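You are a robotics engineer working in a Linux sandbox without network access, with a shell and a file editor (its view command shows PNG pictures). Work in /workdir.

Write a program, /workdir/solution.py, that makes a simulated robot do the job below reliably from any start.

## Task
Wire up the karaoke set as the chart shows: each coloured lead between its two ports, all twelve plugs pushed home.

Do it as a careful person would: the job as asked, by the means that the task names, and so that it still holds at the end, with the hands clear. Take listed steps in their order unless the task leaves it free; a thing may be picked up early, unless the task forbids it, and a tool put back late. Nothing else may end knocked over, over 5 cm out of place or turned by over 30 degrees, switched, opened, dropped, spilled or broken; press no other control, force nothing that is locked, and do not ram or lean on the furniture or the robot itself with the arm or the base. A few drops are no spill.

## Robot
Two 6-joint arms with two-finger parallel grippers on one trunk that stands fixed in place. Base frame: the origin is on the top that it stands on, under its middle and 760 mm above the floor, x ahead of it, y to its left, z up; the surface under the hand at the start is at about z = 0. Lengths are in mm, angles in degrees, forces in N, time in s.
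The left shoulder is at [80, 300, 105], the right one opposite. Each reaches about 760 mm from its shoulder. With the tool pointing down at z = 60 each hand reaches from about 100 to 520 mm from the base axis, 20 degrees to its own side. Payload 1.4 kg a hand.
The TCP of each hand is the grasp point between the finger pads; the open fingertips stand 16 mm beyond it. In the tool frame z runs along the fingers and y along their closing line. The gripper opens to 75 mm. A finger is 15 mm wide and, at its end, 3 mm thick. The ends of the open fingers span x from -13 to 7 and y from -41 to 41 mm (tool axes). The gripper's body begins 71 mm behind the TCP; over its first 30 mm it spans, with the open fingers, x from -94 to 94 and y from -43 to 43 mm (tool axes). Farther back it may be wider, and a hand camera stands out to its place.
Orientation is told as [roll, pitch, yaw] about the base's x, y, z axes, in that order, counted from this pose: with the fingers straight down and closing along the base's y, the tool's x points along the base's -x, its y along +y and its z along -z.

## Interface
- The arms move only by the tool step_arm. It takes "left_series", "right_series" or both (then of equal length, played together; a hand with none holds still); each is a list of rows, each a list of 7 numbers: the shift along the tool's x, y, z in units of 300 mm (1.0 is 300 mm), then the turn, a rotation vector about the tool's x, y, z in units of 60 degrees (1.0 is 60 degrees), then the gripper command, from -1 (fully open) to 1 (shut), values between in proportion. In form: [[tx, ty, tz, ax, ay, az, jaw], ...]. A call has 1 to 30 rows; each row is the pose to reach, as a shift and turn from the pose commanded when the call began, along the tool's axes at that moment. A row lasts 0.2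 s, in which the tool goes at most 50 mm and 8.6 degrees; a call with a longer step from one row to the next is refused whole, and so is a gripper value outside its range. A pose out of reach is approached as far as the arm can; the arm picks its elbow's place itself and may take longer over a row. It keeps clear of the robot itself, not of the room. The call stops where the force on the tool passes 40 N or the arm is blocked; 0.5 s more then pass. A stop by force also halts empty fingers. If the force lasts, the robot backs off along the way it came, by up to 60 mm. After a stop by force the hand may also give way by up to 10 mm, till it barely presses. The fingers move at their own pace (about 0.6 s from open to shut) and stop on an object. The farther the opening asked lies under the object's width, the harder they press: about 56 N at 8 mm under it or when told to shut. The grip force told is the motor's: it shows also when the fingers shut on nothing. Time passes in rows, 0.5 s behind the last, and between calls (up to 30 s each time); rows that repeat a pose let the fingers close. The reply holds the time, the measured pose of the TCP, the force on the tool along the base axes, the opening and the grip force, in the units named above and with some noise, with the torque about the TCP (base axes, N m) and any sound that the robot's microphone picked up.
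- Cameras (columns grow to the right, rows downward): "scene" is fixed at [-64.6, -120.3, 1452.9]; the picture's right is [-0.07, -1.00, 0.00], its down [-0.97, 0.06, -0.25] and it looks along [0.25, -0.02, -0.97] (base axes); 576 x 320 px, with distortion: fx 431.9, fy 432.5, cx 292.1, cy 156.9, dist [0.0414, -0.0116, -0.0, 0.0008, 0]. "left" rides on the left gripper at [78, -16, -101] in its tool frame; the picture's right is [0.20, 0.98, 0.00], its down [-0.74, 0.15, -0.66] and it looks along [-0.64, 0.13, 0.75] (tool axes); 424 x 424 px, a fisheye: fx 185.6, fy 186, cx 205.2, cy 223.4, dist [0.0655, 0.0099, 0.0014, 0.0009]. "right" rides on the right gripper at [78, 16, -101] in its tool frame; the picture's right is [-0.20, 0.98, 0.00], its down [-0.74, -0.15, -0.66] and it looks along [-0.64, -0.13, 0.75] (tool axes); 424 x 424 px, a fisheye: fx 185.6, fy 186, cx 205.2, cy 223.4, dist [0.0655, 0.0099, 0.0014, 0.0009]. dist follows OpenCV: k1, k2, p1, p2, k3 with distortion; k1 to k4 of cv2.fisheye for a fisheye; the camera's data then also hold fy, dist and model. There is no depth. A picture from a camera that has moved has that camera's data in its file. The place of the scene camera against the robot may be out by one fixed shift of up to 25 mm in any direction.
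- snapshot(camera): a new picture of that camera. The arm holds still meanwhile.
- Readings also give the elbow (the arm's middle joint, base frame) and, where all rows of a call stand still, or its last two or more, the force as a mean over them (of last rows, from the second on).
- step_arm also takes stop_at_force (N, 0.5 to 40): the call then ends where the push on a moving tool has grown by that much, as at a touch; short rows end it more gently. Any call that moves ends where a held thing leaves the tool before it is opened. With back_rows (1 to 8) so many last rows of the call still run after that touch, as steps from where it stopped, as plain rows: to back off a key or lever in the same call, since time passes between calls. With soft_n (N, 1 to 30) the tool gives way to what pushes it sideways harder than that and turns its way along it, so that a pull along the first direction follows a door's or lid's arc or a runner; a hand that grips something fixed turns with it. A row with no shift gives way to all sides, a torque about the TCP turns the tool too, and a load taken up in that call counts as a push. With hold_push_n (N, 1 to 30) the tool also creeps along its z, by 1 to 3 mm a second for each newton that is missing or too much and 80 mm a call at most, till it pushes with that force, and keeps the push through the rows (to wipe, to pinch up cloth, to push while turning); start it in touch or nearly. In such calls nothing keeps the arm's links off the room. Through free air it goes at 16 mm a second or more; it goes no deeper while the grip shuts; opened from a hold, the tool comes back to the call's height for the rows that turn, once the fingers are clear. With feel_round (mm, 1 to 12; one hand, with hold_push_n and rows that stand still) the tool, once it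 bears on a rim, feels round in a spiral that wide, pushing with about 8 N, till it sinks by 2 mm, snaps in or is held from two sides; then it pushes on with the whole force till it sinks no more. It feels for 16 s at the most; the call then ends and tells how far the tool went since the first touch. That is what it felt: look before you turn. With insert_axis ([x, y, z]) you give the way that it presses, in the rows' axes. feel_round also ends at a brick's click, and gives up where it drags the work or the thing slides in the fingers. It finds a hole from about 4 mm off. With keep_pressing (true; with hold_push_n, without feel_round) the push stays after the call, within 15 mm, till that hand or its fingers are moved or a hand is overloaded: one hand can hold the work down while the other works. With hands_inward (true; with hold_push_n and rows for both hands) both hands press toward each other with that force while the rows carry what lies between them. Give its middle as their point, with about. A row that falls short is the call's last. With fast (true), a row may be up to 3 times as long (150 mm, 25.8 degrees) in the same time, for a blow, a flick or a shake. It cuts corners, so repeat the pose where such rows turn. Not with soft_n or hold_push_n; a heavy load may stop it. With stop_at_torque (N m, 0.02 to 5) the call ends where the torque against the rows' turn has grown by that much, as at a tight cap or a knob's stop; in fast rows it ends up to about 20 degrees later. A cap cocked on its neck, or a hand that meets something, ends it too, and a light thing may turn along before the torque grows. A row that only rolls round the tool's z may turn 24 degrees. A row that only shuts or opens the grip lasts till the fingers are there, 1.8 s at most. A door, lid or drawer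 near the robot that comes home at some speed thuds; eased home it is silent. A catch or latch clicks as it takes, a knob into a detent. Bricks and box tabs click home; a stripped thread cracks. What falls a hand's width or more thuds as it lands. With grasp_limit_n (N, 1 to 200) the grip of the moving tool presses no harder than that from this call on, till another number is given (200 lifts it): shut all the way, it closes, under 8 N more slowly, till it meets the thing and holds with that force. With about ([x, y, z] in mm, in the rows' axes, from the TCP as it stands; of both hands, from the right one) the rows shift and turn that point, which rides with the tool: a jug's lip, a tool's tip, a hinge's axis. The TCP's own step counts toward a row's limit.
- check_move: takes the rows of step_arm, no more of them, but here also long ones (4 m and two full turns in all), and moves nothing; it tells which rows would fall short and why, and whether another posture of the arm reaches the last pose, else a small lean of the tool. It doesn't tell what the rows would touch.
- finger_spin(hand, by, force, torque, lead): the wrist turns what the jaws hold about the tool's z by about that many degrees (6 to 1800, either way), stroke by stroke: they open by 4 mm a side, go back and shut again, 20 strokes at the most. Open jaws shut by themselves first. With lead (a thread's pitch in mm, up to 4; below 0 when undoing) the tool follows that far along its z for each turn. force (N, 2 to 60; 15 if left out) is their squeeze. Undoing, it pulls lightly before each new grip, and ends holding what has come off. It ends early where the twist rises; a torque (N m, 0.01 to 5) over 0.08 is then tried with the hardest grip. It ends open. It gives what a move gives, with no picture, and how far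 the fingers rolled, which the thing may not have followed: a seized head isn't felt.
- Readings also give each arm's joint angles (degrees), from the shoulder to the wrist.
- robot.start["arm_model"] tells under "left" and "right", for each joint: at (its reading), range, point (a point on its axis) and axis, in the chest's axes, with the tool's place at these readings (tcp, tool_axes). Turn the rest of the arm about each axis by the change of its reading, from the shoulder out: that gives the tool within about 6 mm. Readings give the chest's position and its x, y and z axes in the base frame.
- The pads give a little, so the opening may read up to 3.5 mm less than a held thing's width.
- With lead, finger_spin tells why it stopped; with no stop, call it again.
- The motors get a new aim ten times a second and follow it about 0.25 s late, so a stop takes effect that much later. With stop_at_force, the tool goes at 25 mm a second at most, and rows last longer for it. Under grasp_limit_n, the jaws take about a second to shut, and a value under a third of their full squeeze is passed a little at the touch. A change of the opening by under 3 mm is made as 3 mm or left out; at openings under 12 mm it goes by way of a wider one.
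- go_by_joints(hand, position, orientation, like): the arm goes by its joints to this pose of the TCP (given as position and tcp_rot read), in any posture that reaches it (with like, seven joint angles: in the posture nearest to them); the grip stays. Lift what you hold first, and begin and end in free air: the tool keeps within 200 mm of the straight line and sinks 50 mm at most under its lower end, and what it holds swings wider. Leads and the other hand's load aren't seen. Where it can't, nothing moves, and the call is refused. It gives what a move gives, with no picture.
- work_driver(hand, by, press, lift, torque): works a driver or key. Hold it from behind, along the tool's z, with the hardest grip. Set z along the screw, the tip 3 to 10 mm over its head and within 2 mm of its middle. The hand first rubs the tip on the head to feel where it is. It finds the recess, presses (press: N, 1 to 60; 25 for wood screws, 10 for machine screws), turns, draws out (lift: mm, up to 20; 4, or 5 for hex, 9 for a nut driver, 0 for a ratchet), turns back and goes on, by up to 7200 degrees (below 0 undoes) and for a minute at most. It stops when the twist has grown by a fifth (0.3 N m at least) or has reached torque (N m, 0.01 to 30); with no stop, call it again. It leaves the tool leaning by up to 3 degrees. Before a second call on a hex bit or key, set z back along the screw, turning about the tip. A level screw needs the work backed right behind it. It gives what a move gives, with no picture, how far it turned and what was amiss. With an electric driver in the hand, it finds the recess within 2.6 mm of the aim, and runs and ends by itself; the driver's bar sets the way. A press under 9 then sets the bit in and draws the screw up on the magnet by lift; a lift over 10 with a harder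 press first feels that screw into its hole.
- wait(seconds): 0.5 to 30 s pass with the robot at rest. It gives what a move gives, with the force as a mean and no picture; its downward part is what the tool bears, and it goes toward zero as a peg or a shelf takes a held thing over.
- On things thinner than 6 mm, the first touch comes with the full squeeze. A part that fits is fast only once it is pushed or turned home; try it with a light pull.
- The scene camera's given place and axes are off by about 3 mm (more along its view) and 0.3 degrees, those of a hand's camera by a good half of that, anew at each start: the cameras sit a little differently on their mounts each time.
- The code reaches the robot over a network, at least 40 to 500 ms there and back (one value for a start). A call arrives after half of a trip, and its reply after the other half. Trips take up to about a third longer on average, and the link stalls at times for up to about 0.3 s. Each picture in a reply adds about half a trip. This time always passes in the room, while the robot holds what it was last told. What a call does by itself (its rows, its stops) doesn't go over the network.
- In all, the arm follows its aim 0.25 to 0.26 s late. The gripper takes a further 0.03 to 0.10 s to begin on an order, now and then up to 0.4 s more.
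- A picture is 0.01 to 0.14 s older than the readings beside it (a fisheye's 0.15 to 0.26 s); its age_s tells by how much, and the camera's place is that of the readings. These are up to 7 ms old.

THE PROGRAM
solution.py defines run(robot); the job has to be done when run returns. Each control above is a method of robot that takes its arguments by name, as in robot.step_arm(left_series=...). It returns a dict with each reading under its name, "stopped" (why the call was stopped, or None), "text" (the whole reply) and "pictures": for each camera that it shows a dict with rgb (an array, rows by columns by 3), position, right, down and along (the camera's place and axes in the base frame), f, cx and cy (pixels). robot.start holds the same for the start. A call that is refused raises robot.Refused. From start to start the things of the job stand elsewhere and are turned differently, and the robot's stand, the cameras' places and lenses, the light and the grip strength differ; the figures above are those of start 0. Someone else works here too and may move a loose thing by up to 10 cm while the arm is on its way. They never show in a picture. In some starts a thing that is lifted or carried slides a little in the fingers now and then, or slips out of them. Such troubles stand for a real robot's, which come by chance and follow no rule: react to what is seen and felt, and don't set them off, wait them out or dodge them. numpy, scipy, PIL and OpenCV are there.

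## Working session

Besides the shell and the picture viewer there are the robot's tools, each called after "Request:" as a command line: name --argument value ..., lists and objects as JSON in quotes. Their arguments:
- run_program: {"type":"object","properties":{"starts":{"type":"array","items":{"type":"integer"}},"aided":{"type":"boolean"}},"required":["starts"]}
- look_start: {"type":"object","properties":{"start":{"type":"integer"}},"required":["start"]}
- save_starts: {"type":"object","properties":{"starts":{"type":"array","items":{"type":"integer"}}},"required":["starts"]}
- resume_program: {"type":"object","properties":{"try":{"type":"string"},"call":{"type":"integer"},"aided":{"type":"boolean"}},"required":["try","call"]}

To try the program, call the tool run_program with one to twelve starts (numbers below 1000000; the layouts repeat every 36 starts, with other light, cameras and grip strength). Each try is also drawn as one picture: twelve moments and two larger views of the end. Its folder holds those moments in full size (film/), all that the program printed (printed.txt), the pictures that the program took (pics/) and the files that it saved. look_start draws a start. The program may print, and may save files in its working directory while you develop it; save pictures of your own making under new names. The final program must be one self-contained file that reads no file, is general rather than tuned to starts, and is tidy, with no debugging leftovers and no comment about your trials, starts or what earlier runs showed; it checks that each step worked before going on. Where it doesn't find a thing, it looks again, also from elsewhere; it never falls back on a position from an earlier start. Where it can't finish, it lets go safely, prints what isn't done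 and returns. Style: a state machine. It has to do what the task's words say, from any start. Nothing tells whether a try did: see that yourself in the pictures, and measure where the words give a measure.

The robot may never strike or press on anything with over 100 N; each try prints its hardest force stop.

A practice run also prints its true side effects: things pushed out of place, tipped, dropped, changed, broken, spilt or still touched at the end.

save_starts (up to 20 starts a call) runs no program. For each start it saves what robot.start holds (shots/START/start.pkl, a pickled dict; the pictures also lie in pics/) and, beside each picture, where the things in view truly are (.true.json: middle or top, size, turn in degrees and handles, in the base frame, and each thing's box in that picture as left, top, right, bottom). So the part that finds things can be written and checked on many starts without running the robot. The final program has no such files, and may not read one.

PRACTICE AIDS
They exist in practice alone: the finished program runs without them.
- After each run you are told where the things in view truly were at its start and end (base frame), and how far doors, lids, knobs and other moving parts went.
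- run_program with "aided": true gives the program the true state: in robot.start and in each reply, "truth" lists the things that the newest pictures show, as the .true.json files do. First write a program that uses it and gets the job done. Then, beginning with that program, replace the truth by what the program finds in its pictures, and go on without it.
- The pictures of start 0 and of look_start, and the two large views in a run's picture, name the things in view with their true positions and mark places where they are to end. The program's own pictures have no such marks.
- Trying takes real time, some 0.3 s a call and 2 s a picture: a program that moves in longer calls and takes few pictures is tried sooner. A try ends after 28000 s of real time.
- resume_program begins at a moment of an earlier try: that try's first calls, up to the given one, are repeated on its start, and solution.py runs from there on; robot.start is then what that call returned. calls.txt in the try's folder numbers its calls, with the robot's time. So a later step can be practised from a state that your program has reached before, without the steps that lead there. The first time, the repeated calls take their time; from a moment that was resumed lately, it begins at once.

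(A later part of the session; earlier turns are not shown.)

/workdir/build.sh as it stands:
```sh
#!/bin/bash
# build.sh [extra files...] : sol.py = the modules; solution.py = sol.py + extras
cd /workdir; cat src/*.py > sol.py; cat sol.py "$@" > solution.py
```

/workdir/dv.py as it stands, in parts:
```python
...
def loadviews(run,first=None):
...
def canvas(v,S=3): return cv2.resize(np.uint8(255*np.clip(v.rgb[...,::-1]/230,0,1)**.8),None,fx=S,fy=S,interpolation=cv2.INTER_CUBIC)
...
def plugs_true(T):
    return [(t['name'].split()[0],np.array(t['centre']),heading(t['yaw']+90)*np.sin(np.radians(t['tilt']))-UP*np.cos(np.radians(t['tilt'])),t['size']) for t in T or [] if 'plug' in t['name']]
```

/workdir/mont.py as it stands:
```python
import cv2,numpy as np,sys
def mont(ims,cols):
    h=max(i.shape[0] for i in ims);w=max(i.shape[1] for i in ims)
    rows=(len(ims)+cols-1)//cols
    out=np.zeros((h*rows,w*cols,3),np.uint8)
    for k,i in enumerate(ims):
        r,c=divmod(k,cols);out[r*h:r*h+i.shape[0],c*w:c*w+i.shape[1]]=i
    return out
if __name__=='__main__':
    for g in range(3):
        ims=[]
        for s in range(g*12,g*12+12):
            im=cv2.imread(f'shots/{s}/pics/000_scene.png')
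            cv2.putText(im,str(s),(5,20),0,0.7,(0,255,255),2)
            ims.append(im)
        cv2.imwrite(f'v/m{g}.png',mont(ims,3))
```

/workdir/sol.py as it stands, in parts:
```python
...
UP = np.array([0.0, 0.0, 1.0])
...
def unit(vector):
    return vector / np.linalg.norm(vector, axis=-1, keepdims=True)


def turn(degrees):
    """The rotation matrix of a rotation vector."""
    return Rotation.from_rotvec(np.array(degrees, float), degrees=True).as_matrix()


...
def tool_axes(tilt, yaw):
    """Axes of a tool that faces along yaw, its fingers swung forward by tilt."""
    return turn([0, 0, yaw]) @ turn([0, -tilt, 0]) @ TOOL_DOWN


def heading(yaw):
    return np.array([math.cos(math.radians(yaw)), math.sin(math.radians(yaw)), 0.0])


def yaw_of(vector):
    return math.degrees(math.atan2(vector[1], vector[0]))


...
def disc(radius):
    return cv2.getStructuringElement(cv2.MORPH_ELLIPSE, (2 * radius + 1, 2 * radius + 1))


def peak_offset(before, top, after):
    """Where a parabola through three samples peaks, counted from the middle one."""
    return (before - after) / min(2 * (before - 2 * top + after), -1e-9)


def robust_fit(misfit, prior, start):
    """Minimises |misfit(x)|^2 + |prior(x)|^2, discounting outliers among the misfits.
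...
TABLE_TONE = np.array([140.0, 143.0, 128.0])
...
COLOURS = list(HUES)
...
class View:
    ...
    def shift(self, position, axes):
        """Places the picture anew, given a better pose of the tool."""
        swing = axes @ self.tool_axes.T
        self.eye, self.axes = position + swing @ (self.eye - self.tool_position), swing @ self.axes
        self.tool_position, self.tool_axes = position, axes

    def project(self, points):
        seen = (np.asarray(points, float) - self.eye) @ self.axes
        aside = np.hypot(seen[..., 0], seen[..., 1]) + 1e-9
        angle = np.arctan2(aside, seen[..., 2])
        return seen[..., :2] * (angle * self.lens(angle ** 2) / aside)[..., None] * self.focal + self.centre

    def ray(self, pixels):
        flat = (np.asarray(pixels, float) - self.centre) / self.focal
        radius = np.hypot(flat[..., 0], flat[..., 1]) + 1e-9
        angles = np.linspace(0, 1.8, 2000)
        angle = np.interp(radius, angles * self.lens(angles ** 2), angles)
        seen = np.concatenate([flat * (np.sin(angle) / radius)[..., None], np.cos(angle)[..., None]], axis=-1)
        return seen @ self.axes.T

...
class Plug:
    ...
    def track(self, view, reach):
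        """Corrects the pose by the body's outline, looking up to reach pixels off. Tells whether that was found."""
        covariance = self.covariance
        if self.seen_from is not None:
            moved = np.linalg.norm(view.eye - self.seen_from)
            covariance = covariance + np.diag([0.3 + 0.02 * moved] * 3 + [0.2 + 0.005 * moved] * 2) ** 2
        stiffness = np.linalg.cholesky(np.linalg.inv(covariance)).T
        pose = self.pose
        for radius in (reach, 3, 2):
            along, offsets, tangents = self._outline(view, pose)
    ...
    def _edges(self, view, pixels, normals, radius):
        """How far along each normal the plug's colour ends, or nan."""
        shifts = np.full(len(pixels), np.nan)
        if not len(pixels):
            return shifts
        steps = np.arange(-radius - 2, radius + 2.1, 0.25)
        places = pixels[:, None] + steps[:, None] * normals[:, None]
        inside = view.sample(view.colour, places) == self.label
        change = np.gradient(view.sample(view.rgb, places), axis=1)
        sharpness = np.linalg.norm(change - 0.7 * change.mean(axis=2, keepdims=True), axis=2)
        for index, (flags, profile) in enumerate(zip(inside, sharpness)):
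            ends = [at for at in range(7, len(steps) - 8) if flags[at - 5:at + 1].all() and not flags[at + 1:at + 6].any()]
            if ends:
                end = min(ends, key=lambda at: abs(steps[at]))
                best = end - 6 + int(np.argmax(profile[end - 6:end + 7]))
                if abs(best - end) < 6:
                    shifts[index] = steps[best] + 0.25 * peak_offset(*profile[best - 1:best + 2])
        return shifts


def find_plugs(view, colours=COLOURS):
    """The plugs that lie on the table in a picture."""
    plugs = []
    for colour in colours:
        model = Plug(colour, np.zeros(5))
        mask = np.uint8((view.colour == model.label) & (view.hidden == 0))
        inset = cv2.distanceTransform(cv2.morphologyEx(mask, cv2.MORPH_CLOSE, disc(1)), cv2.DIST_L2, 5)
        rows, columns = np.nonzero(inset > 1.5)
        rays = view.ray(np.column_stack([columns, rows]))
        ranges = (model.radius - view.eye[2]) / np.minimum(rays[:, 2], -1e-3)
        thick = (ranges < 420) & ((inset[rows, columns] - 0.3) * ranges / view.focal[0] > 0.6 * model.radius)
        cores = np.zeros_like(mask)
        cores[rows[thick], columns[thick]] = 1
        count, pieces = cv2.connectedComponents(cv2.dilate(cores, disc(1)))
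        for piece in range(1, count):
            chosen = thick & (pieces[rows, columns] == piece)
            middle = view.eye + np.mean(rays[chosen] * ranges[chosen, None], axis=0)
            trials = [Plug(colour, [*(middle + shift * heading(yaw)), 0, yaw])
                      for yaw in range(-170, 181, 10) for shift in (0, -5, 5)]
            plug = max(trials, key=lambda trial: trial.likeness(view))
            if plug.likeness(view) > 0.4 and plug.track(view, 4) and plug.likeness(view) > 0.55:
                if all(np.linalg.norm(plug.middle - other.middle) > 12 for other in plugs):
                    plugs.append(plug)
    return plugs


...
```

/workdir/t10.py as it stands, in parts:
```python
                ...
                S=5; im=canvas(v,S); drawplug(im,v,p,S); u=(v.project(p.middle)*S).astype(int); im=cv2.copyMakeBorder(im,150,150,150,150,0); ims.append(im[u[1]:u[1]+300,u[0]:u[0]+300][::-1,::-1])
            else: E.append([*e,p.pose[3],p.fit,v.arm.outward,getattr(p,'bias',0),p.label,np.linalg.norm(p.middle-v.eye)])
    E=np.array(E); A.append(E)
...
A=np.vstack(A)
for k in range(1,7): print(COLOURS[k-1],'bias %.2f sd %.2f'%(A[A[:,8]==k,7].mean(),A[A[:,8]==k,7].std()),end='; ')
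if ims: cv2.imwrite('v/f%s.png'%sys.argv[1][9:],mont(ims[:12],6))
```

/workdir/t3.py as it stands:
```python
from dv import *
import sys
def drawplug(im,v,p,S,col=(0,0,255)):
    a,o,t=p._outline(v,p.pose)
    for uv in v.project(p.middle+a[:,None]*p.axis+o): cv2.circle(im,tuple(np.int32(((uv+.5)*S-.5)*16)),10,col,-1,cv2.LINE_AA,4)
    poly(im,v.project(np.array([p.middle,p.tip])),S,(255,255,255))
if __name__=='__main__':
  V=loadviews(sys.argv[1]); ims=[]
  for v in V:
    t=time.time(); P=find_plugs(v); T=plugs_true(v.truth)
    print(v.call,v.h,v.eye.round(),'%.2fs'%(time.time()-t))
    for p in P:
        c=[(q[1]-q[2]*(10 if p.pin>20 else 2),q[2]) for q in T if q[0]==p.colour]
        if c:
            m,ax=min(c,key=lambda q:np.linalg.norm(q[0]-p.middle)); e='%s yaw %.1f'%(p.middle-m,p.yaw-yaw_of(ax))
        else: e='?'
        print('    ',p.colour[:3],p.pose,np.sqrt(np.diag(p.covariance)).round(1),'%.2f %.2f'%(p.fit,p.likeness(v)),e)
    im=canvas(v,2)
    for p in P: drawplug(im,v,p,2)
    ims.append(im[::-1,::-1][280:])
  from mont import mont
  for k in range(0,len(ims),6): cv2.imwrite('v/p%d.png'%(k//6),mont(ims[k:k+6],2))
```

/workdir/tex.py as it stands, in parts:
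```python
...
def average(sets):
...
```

View /workdir/v/f1.png

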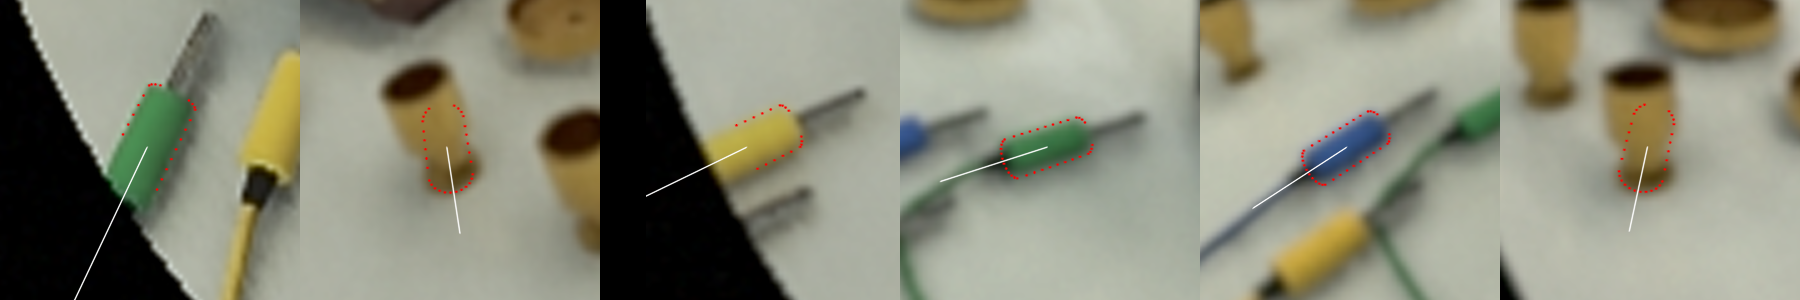

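```bash
cd /workdir && cat > src/40_plugs.py <<'EOF'
# ---------------------------------------------------------------- the plugs

BODY_LENGTH, BOOT_LENGTH = 32.0, 10.0
SMALL_PLUGS = ("purple", "red")
EDGE_BIAS = -0.3  # pixels by which a plug's outline shows beyond its true one
HAND_FRAME = tool_axes(45, 0)


class Plug:
    """A plug. The pose is the middle of its coloured body, then its pitch and yaw."""

    def __init__(self, colour, pose):
        self.colour, self.label = colour, COLOURS.index(colour) + 1
        self.radius, self.pin = (6.0, 14.0) if colour in SMALL_PLUGS else (7.5, 30.0)
        self.pose = np.array(pose, float)
        self.covariance = np.diag([20.0, 20, 1.5, 1.5, 10]) ** 2
        self.seen_from = None

    @staticmethod
    def direction(pose):
        return heading(pose[4]) * math.cos(math.radians(pose[3])) + UP * math.sin(math.radians(pose[3]))

    @property
    def middle(self):
        return self.pose[:3]

    @property
    def yaw(self):
        return self.pose[4]

    @property
    def axis(self):
        return self.direction(self.pose)

    @property
    def tip(self):
        return self.middle + self.axis * (BODY_LENGTH / 2 + self.pin)

    def sample(self, view, image, along, across):
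        """What an image holds on a grid that lies through the plug's axis and faces the camera."""
        axis = self.axis
        aside = unit(np.cross(axis, self.middle - view.eye))
        grid = self.middle + np.array(along)[:, None, None] * axis + np.array(across)[:, None] * aside
        return view.sample(image, view.project(grid))

    def likeness(self, view):
        """How well the body matches the picture, from 0 to 1."""
        def share(along, across):
            return np.mean(self.sample(view, view.colour, along, across) == self.label)

        body = share([-13, -6, 0, 6, 13], self.radius * np.array([-0.6, 0, 0.6]))
        beside = share([-10, -3, 3, 10], [-self.radius - 3, self.radius + 3])
        return body * (1 - 0.7 * beside) * (1 - 0.5 * share([-23, 23], [-3, 3]))

    def forwardness(self, view):
        """Above 0 if the black boot and the coloured cord are at the rear, below 0 if the pin is."""
        tint = self._tint(view)
        vivid = view.rgb @ np.float32(tint / (tint @ tint))

        def rearness(way):
            cord = self.sample(view, vivid, way * np.arange(29, 40, 2), np.arange(-4, 5)).max(axis=1).mean()
            boot = self.sample(view, view.grey, way * np.arange(20, 25), [-1, 0, 1]).mean()
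            return cord - boot / TABLE_TONE.mean()

        return rearness(-1) - rearness(1)

    def track(self, view, reach):
        """Corrects the pose by the body's outline, looking up to reach pixels off. Tells whether that was found."""
        stiffness = np.linalg.cholesky(np.linalg.inv(self.covariance + self._drift(view))).T
        pose = self.pose
        for radius in (reach, 3, 2):
            along, offsets, tangents = self._outline(view, pose)
            if len(along) < 10:
                return False

            def outline(at):
                return at[:3] + along[:, None] * self.direction(at) + offsets

            pixels = view.project(outline(pose))
            normals = unit((view.project(outline(pose) + 0.1 * tangents) - pixels)[:, ::-1] * [1, -1])
            normals *= np.sign(np.sum(normals * (view.project(outline(pose) + 0.1 * offsets) - pixels), axis=1))[:, None]
            shifts = self._edges(view, pixels, normals, radius)
            found = ~np.isnan(shifts)
            if found.sum() < max(8, 0.4 * len(found)):
                return False

            def misfit(at):
                return (np.sum((view.project(outline(at)) - pixels) * normals, axis=1) + at[5] - shifts)[found] / 0.3

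            def prior(at):
                return np.append(stiffness @ (at[:5] - self.pose), (at[5] - EDGE_BIAS) / 0.2)

            fit, spread, rest = robust_fit(misfit, prior, np.append(pose, 0))
            pose = fit[:5]; self.bias = fit[5]
        self.fit = np.sum(np.abs(rest) < 2.5) / len(found)
        if self.fit < 0.68:
            return False
        self.pose, self.covariance, self.seen_from = pose, spread[:5, :5], view.eye
        return True

    def _drift(self, view):
        """How much less certain the pose has become since the last picture."""
        moved = 0 if self.seen_from is None else np.linalg.norm(view.eye - self.seen_from)
        return np.diag([0.3 + 0.015 * moved] * 3 + [0.2 + 0.005 * moved] * 2) ** 2

    def _tint(self, view):
        """The plug's colour in a picture, less its grey."""
        colours = self.sample(view, view.rgb, np.arange(-15, 16, 3), np.arange(-8, 9)).reshape(-1, 3)
        labels = self.sample(view, view.colour, np.arange(-15, 16, 3), np.arange(-8, 9)).ravel()
        colour = np.average(colours, axis=0, weights=(labels == self.label) + 1e-6)
        return colour - colour.mean()

    def _rim(self, view, pose, points):
        """Takes points as (along the axis, angle from the camera's side, whether on a straight edge).

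        Gives how far along the axis they lie, how far off it, and which way the outline runs there."""
        axis = self.direction(pose)
        aside = unit(np.cross(axis, view.eye - pose[:3]))
        along, angle, straight = (np.array(column)[:, None] for column in zip(*points))
        offsets = self.radius * (np.cos(angle) * np.cross(aside, axis) + np.sin(angle) * aside)
        return along[:, 0], offsets, np.where(straight, axis, np.cross(axis, unit(offsets)))

    def _outline(self, view, pose):
        """The part of the body's silhouette that is in sight, as _rim gives it."""
        axis, sight = self.direction(pose), view.eye - pose[:3]
        height = np.linalg.norm(np.cross(axis, sight))
        limb = math.acos(min(1.0, self.radius / height))
        points = []
        for end in (-BODY_LENGTH / 2, BODY_LENGTH / 2):
            faces_eye = (sight @ axis - end) * end > 0
            points += [(end, angle, False) for angle in np.radians(np.arange(-172.5, 180, 15))
                       if (abs(angle) > limb) == faces_eye]
        count = int(10 * height / np.linalg.norm(sight))
        points += [(at, angle, True) for at in np.linspace(-16, 16, count + 2)[1:-1] for angle in (-limb, limb)]
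        along, offsets, tangents = self._rim(view, pose, points)
        places = pose[:3] + along[:, None] * axis + offsets
        boot = pose[:3] - (BODY_LENGTH / 2 + np.linspace(0, BOOT_LENGTH, 6))[:, None] * axis - view.eye
        keep = (view.sample(view.hidden, view.project(places)[None])[0] == 0) & (
            np.linalg.norm(np.cross(unit(places - view.eye)[:, None], boot), axis=2).min(axis=1) > 4.5)
        return along[keep], offsets[keep], tangents[keep]

    def _edges(self, view, pixels, normals, radius):
        """How far along each normal the plug's colour ends, or nan."""
        shifts = np.full(len(pixels), np.nan)
        steps = np.arange(-radius - 2, radius + 2.1, 0.25)
        places = pixels[:, None] + steps[:, None] * normals[:, None]
        inside = view.sample(view.colour, places) == self.label
        change = np.gradient(view.sample(view.rgb, places), axis=1)
        sharpness = np.linalg.norm(change - 0.7 * change.mean(axis=2, keepdims=True), axis=2)
        for index, (flags, profile) in enumerate(zip(inside, sharpness)):
            ends = [at for at in range(7, len(steps) - 8) if flags[at - 5:at + 1].all() and not flags[at + 1:at + 6].any()]
            if ends:
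                end = min(ends, key=lambda at: abs(steps[at]))
                best = end - 6 + int(np.argmax(profile[end - 6:end + 7]))
                if abs(best - end) < 6:
                    shifts[index] = steps[best] + 0.25 * peak_offset(*profile[best - 1:best + 2])
        return shifts


class HeldPlug(Plug):
    """A plug between the fingers, posed as if the tool stood at the origin with the axes HAND_FRAME."""

    def __init__(self, plug, position, axes):
        swing = HAND_FRAME @ axes.T
        x, _, z = swing @ (plug.middle - position)
        super().__init__(plug.colour, [x, 0, z, math.degrees(math.asin((swing @ plug.axis)[2])), 0])
        self.covariance = np.diag([1.0, 2, 2, 2.5, 0.3]) ** 2

    def in_tool(self, vector):
        return HAND_FRAME.T @ vector

    def tool_pose(self, tip, way, tilt):
        """The tool's pose that puts the plug's tip at a place and its axis along a level way."""
        axes = tool_axes(tilt, yaw_of(way))
        axes = turn(np.degrees(np.cross(axes @ self.in_tool(self.axis), way))) @ axes
        return tip - axes @ self.in_tool(self.tip), axes

    def track(self, view, reach):
        view = copy.copy(view)
        view.shift(np.zeros(3), HAND_FRAME)
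        return super().track(view, reach)

    def _drift(self, view):
        return np.diag([0.2, 0.2, 0.4, 0.7, 0.05]) ** 2

    def _outline(self, view, pose):
        """The whole rim of the rear face, and the top of the front rim, which shows between the fingers."""
        points = [(-BODY_LENGTH / 2, angle, False) for angle in np.radians(np.arange(-142.5, 150, 15))]
        points += [(BODY_LENGTH / 2, angle, False) for angle in np.radians(np.arange(-70, 71, 10))]
        along, offsets, tangents = self._rim(view, pose, points)
        front = pose[:3] + BODY_LENGTH / 2 * self.direction(pose) + offsets
        sideways = (front + (view.eye - front) * (front[:, :1] - pose[0] + 10) / (front[:, :1] - view.eye[0]))[:, 1]
        keep = (along < 0) | ((np.abs(sideways - pose[1]) < self.radius - 1.5) & (offsets[:, 2] > 0.7 * self.radius))
        self.on_front = along[keep] > 0
        return along[keep], offsets[keep], tangents[keep]

    def _edges(self, view, pixels, normals, radius):
        """Where the tint fades along each normal: most steeply at the bright rear face, last at the dim front."""
        steps = np.arange(-radius - 0.5, radius + 0.6, 0.25)
        tint = self._tint(view)
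        vivid = view.sample(view.rgb, pixels[:, None] + steps[:, None] * normals[:, None]) @ tint / (tint @ tint)
        shifts = np.full(len(pixels), np.nan)
        for index, fading in enumerate(-4 * np.gradient(vivid, axis=1)):
            peaks = [at for at in range(1, len(steps) - 1) if fading[at] > max(fading[at - 1], fading[at + 1], 0.06)]
            if peaks:
                best = peaks[-1] if self.on_front[index] else max(peaks, key=fading.__getitem__)
                shifts[index] = steps[best] + 0.25 * peak_offset(*fading[best - 1:best + 2])
        return shifts


def find_plugs(view, colours=COLOURS):
    """The plugs that lie on the table in a picture."""
    plugs = []
    for colour in colours:
        model = Plug(colour, np.zeros(5))
        mask = np.uint8((view.colour == model.label) & (view.hidden == 0))
        inset = cv2.distanceTransform(cv2.morphologyEx(mask, cv2.MORPH_CLOSE, disc(1)), cv2.DIST_L2, 5)
        rows, columns = np.nonzero(inset > 1.5)
        rays = view.ray(np.column_stack([columns, rows]))
        ranges = (model.radius - view.eye[2]) / np.minimum(rays[:, 2], -1e-3)
        thick = (ranges < 400) & ((inset[rows, columns] - 0.3) * ranges / view.focal[0] > 0.6 * model.radius)
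        cores = np.zeros_like(mask)
        cores[rows[thick], columns[thick]] = 1
        count, pieces = cv2.connectedComponents(cv2.dilate(cores, disc(1)))
        for piece in range(1, count):
            chosen = thick & (pieces[rows, columns] == piece)
            middle = view.eye + np.mean(rays[chosen] * ranges[chosen, None], axis=0)
            trials = [Plug(colour, [*(middle + shift * heading(yaw)), 0, yaw])
                      for yaw in range(-80, 91, 10) for shift in (0, -4, 4, -8, 8)]
            plug = max(trials, key=lambda trial: trial.likeness(view))
            if plug.likeness(view) < 0.5 or not plug.track(view, 4) or plug.likeness(view) < 0.65:
                continue
            if plug.sample(view, view.hidden, [-30, 0, 30], [0]).any():
                continue
            if plug.forwardness(view) < 0:
                plug.pose[3:] = -plug.pose[3], plug.yaw - math.copysign(180, plug.yaw)
            if all(np.linalg.norm(plug.middle - other.middle) > 12 for other in plugs):
                plugs.append(plug)
    return plugs


EOF
./build.sh; sed -i "s/for k in range(1,7): print/print('fw',np.sort(A[:,10])[:6].round(2),np.median(A[:,10]).round(2))\nfor k in (1,3,4,5,6): print/; s/np.linalg.norm(p.middle-v.eye)\])/np.linalg.norm(p.middle-v.eye),p.forwardness(v)])/" t10.py
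R="030_start1 030_start3 030_start7 030_start10 030_start16"; S="030_start22 030_start26 030_start27 030_start29 030_start30"; (OMP_NUM_THREADS=1 python3 t10.py $R > /tmp/a & OMP_NUM_THREADS=1 python3 t10.py $S > /tmp/b; wait; cat /tmp/a /tmp/b | sed 's/  */ /g' | cut -c1-200)
cat > h3.py <<'EOF'
from t3 import *
from mont import mont
ims=[]
for run in ('022_start18',):
  V=loadviews(run); p=None
  for v in V:
    w=v.read[v.h+'_width']
    if w>20 or v.call>108: continue
    c='orange' if w>12 else 'purple'; yaw=yaw_of(-v.tool_axes[:,0]+v.tool_axes[:,2])
    if p is None or p.colour!=c: p=HeldPlug(Plug(c,[*(v.tool_position+16*heading(yaw)-10.5*UP),0,yaw]),v.tool_position,v.tool_axes)
    ok=p.track(v,5); T=[t for t in plugs_true(v.truth) if t[0]==c and np.linalg.norm(t[1]-v.tool_position)<40]
    if v.call%4<2: print(v.call,c,ok,'%.2f b%.2f'%(p.fit,p.bias),p.pose,'tip',p.tip.round(1),np.sqrt(np.diag(p.covariance))[3].round(1),'pitch %.1f'%np.degrees((v.tool_axes@p.in_tool(p.axis))[2]),[np.degrees(t[2][2]).round() for t in T])
    if v.call in (13,16,24,40,78,81,85,93,107,60):
      S=7; v.shift(np.zeros(3),HAND_FRAME); im=canvas(v,S); drawplug(im,v,p,S); u=(v.project(p.middle)*S).astype(int)
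      ims.append(im[u[1]-150:u[1]+150,u[0]-150:u[0]+150][::-1,::-1])
cv2.imwrite('v/h.png',mont(ims[:20],5))
EOF
python3 h3.py
```

```text
030_start1 13 mean [ 4.8 0.2 -1. 0.7 -1.9] sd [1.2 0.8 0.6 3. 1.8] 20 mean [ 2.2 -0.1 -0.5 -0.4 -0.9] sd [1.3 1.1 0.4 1. 0.8]
030_start3 8 mean [ 0.5 0.1 -1.2 0.5 -0.8] sd [0.8 0.9 0.3 1.2 0.7] 18 mean [ 4.2 -0.6 -1.3 -0.2 -1.5] sd [1.6 0.9 0.4 2.2 1.4]
030_start7 25 mean [ 7.6 0.8 -1.3 -0.9 -1.6] sd [3.1 1.5 0.5 1.9 1.1] 7 mean [ 3.6 -0.6 -0.9 -0.9 -1.9] sd [1.8 1.3 1. 2.2 1.5]
030_start10 13 mean [ 2.1 -0.3 -0.9 -0.2 -0.8] sd [0.6 0.6 0.3 1.4 0.8] 17 mean [ 2.5 -1.2 -1.1 -0.6 -1.6] sd [0.6 0.9 0.4 2. 0.9]
030_start16 23 mean [-1. -1. -0.4 -0.1 -0.4] sd [1. 0.9 0.3 0.6 0.6] 5 mean [ 1. -1.9 -1.4 0.4 -1.9] sd [0.4 1.4 0.5 1.9 0.8]
fw [0.68 0.71 0.79 0.81 0.82 0.84] 1.18
red bias -0.48 sd 0.16; yellow bias -0.43 sd 0.15; green bias -0.34 sd 0.12; blue bias -0.39 sd 0.13; purple bias -0.35 sd 0.14; 030_start22 12 mean [ 1.1 -0.8 -1.1 -0.7 -1.1] sd [1.2 1.2 0.9 0.7 1.8]
030_start26 6 mean [-0.5 -1.2 -0.5 0.9 -0.6] sd [0.7 0.3 0.4 0.6 0.8] 16 mean [ 3.5 -2.3 -1. -0.3 -1.1] sd [1.3 0.8 0.6 1.8 0.9]
030_start27 14 mean [ 5.8 -1.3 -1. -0.2 -1.4] sd [2.1 1. 0.4 1.7 0.9] 19 mean [ 2.7 -1.9 -0.7 -1.2 -1.3] sd [0.9 1.1 0.5 1.4 1.3]
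030_start29 11 mean [ 1. 2. -0.8 -0.3 -0.6] sd [0.6 1. 0.4 1. 1. ] 12 mean [ 1.1 0.3 -0.8 -0.3 -1.3] sd [0.8 0.8 0.2 1. 0.8]
030_start30 9 mean [ 2.4 -0.2 -1.2 0.6 -1.4] sd [1. 1. 0.3 1.3 0.7] 18 mean [ 4.3 -1.5 -0.7 -0.1 -1.1] sd [1.3 0.7 0.3 1.1 0.7]
fw [0.96 0.97 0.98 0.99 1. 1. ] 1.29
red bias -0.38 sd 0.10; yellow bias -0.30 sd 0.12; green bias -0.30 sd 0.06; blue bias -0.33 sd 0.07; purple bias -0.26 sd 0.08; 
13 orange True 1.00 b0.14 [14.77 -0.02 -8.73 -1.79 -0.1 ] tip [ 60.7  -0.1 -10.2] 0.3 pitch 0.3 []
16 orange True 0.89 b0.08 [13.28  0.08 -8.65 -2.53 -0.28] tip [ 59.2  -0.1 -10.7] 0.3 pitch -0.6 []
20 orange True 0.96 b-0.01 [12.37  0.23 -8.57 -2.84 -0.56] tip [ 58.3  -0.2 -10.8] 0.3 pitch -0.5 []
24 orange True 1.00 b-0.11 [11.8   0.18 -8.08 -2.12 -0.69] tip [57.8 -0.4 -9.8] 0.2 pitch 0.4 []
28 orange True 1.00 b-0.18 [11.45  0.5  -7.86 -1.46 -0.52] tip [57.4  0.1 -9. ] 0.2 pitch 0.3 []
32 orange True 0.96 b-0.11 [11.02  0.42 -7.68 -1.5  -0.58] tip [57.  -0.  -8.9] 0.3 pitch 0.2 []
36 orange True 0.96 b-0.21 [10.71  0.26 -8.15 -1.71 -0.58] tip [56.7 -0.2 -9.5] 0.3 pitch 0.1 []
40 orange True 0.96 b-0.21 [10.54  0.75 -7.53 -1.   -0.67] tip [56.5  0.2 -8.3] 0.2 pitch 0.8 []
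44 orange True 1.00 b-0.27 [10.32  0.29 -7.55 -0.97 -0.64] tip [56.3 -0.2 -8.3] 0.2 pitch 1.3 []
48 orange True 0.89 b-0.24 [10.2   0.27 -7.42  0.31 -0.53] tip [56.2 -0.1 -7.2] 0.2 pitch 2.0 []
52 orange True 0.86 b-0.13 [ 9.97  0.5  -7.52  0.3  -0.52] tip [56.   0.1 -7.3] 0.3 pitch 2.2 []
56 orange True 0.93 b-0.34 [ 9.89  0.52 -7.55  1.01 -0.5 ] tip [55.9  0.1 -6.7] 0.2 pitch 3.3 []
60 orange True 0.86 b-0.22 [ 9.68  0.27 -7.33  0.62 -0.57] tip [55.7 -0.2 -6.8] 0.3 pitch 3.3 []
81 purple True 0.74 b0.30 [13.19  0.13 -7.69  7.72  0.11] tip [42.9  0.2 -3.7] 0.3 pitch 7.6 [np.float64(-2.0)]
85 purple True 0.96 b0.10 [11.99  0.17 -7.06  9.14 -0.1 ] tip [41.6  0.1 -2.3] 0.3 pitch 9.2 [np.float64(-2.0)]
89 purple True 0.81 b0.18 [10.41  0.45 -4.47 17.52 -0.08] tip [39.   0.4  4.6] 0.3 pitch 17.1 [np.float64(-2.0)]
93 purple True 0.78 b0.10 [ 9.51  0.38 -3.54 20.06 -0.41] tip [37.7  0.2  6.8] 0.4 pitch 19.5 [np.float64(-3.0)]
97 purple True 0.74 b0.22 [ 8.56  0.69 -2.21 23.19 -0.5 ] tip [36.1  0.4  9.6] 0.3 pitch 22.4 [np.float64(-3.0)]
101 purple False 0.67 b0.21 [ 8.56  0.69 -2.21 23.19 -0.5 ] tip [36.1  0.4  9.6] 0.3 pitch 22.6 [np.float64(-3.0)]
105 purple True 0.73 b0.17 [ 7.6   0.86 -1.69 25.02 -0.54] tip [34.8  0.6 11. ] 0.4 pitch 24.1 [np.float64(-2.0)]
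```

View /workdir/v/h.png

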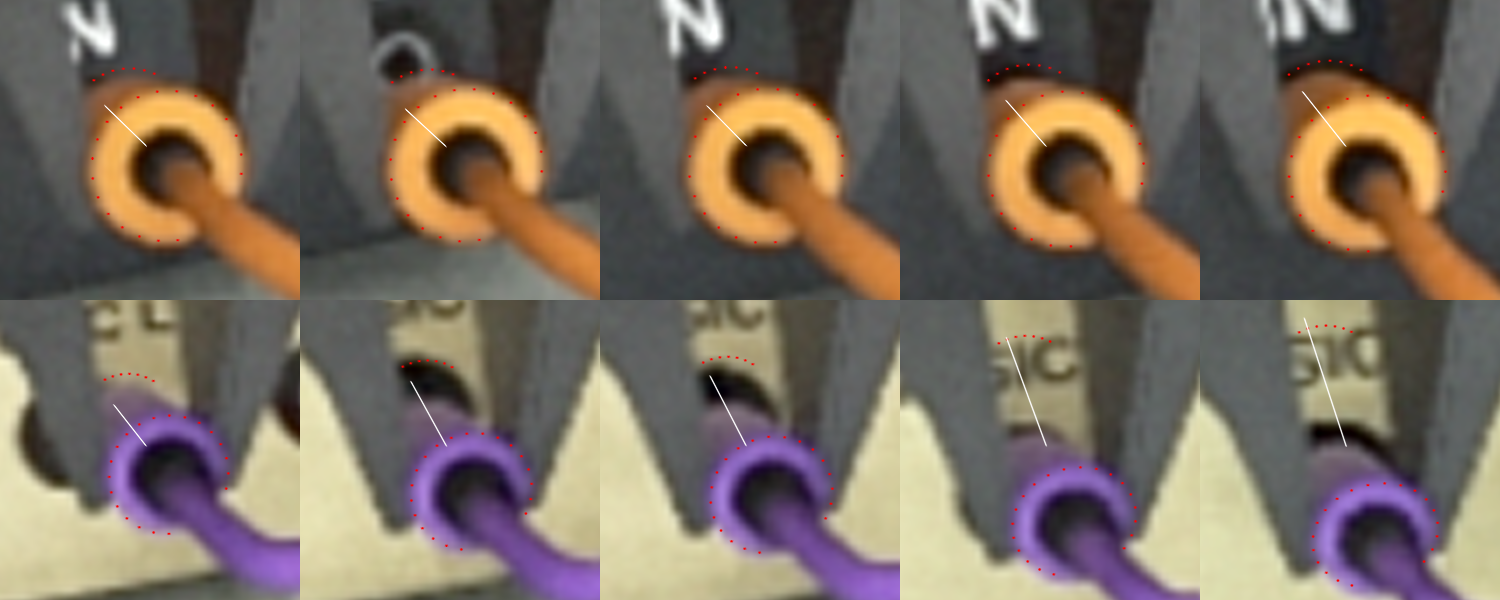

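```bash
cd /workdir && python3 - <<'EOF'
s=open('src/40_plugs.py').read()
i=s.index('class HeldPlug'); j=s.index('def find_plugs')
s=s[:i]+'''class HeldPlug(Plug):
    """A plug between the fingers, posed as if the tool stood at the origin with the axes HAND_FRAME.

    The camera sees its rear face only. Its axis is known from how it lay when it was taken."""

    def __init__(self, plug, position, axes):
        swing = HAND_FRAME @ axes.T
        x, _, z = swing @ (plug.middle - position)
        super().__init__(plug.colour, [x, 0, z, math.degrees(math.asin((swing @ heading(plug.yaw))[2])), 0])

    def in_room(self, point, position, axes):
        return position + axes @ HAND_FRAME.T @ point

    def tool_pose(self, tip, way, tilt):
        """The tool's pose that puts the plug's tip at a place and its axis along a level way."""
        axes = tool_axes(tilt, yaw_of(way))
        axes = turn(np.degrees(np.cross(axes @ HAND_FRAME.T @ self.axis, way))) @ axes
        return tip - self.in_room(self.tip, 0, axes), axes

    def point_at(self, place, position, axes):
        """Turns the plug about its rear face so that its axis runs through a place in the room."""
        rear = self.middle - self.axis * BODY_LENGTH / 2
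        way = unit(HAND_FRAME @ axes.T @ (place - position) - rear)
        self.pose = np.array([*(rear + way * BODY_LENGTH / 2), math.degrees(math.asin(way[2])), yaw_of(way)])

    def track(self, view, reach):
        view = copy.copy(view)
        view.shift(np.zeros(3), HAND_FRAME)
        self.covariance, self.seen_from = np.diag([0.0, 3, 3, 0, 0]) ** 2, None
        return super().track(view, reach)

    def _drift(self, view):
        return 1e-4 * np.eye(5)

    def _outline(self, view, pose):
        return self._rim(view, pose, [(-BODY_LENGTH / 2, angle, False) for angle in np.radians(np.arange(-142.5, 150, 15))])

    def _edges(self, view, pixels, normals, radius):
        """Where along each normal the tint fades most steeply, or nan."""
        steps = np.arange(-radius - 0.5, radius + 0.6, 0.25)
        tint = self._tint(view)
        vivid = view.sample(view.rgb, pixels[:, None] + steps[:, None] * normals[:, None]) @ tint / (tint @ tint)
        shifts = np.full(len(pixels), np.nan)
        for index, fading in enumerate(-4 * np.gradient(vivid, axis=1)):
            best = int(np.argmax(fading))
            if 0 < best < len(steps) - 1 and fading[best] > 0.12:
                shifts[index] = steps[best] + 0.25 * peak_offset(*fading[best - 1:best + 2])
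        return shifts


'''+s[j:]
open('src/40_plugs.py','w').write(s)
s=open('h3.py').read()
i=s.index("    if v.call%4<2"); j=s.index("    if v.call in (13")
s=s[:i]+"    if v.call%6<2: print(v.call,c,ok,'%.2f b%.2f'%(p.fit,p.bias),p.pose)\n"+s[j:]
open('h3.py','w').write(s)
EOF
./build.sh; python3 h3.py
```

```text
13 orange True 0.90 b0.25 [15.6  -0.1  -8.91 -2.1   0.  ]
18 orange True 1.00 b0.16 [15.6  -0.16 -8.99 -2.1   0.  ]
24 orange True 0.95 b0.22 [15.6  -0.11 -8.76 -2.1   0.  ]
30 orange True 1.00 b0.25 [15.6  -0.29 -8.77 -2.1   0.  ]
36 orange True 1.00 b0.27 [15.6  -0.23 -9.07 -2.1   0.  ]
42 orange True 1.00 b0.18 [15.6  -0.11 -8.49 -2.1   0.  ]
48 orange True 0.90 b0.16 [15.6  -0.28 -9.28 -2.1   0.  ]
54 orange True 0.85 b0.09 [15.6  -0.17 -9.15 -2.1   0.  ]
60 orange True 0.90 b0.18 [15.6  -0.24 -9.31 -2.1   0.  ]
78 purple True 1.00 b0.22 [ 16.    -0.26 -10.25  -0.     0.  ]
79 purple True 0.95 b0.24 [ 16.    -0.28 -10.29  -0.     0.  ]
85 purple True 0.95 b0.21 [ 16.    -0.16 -10.55  -0.     0.  ]
91 purple True 1.00 b0.21 [ 16.     0.14 -10.44  -0.    -0.  ]
97 purple True 1.00 b0.22 [ 16.     0.23 -10.37  -0.    -0.  ]
103 purple True 0.95 b0.19 [ 16.    -0.26 -10.46  -0.     0.  ]
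```

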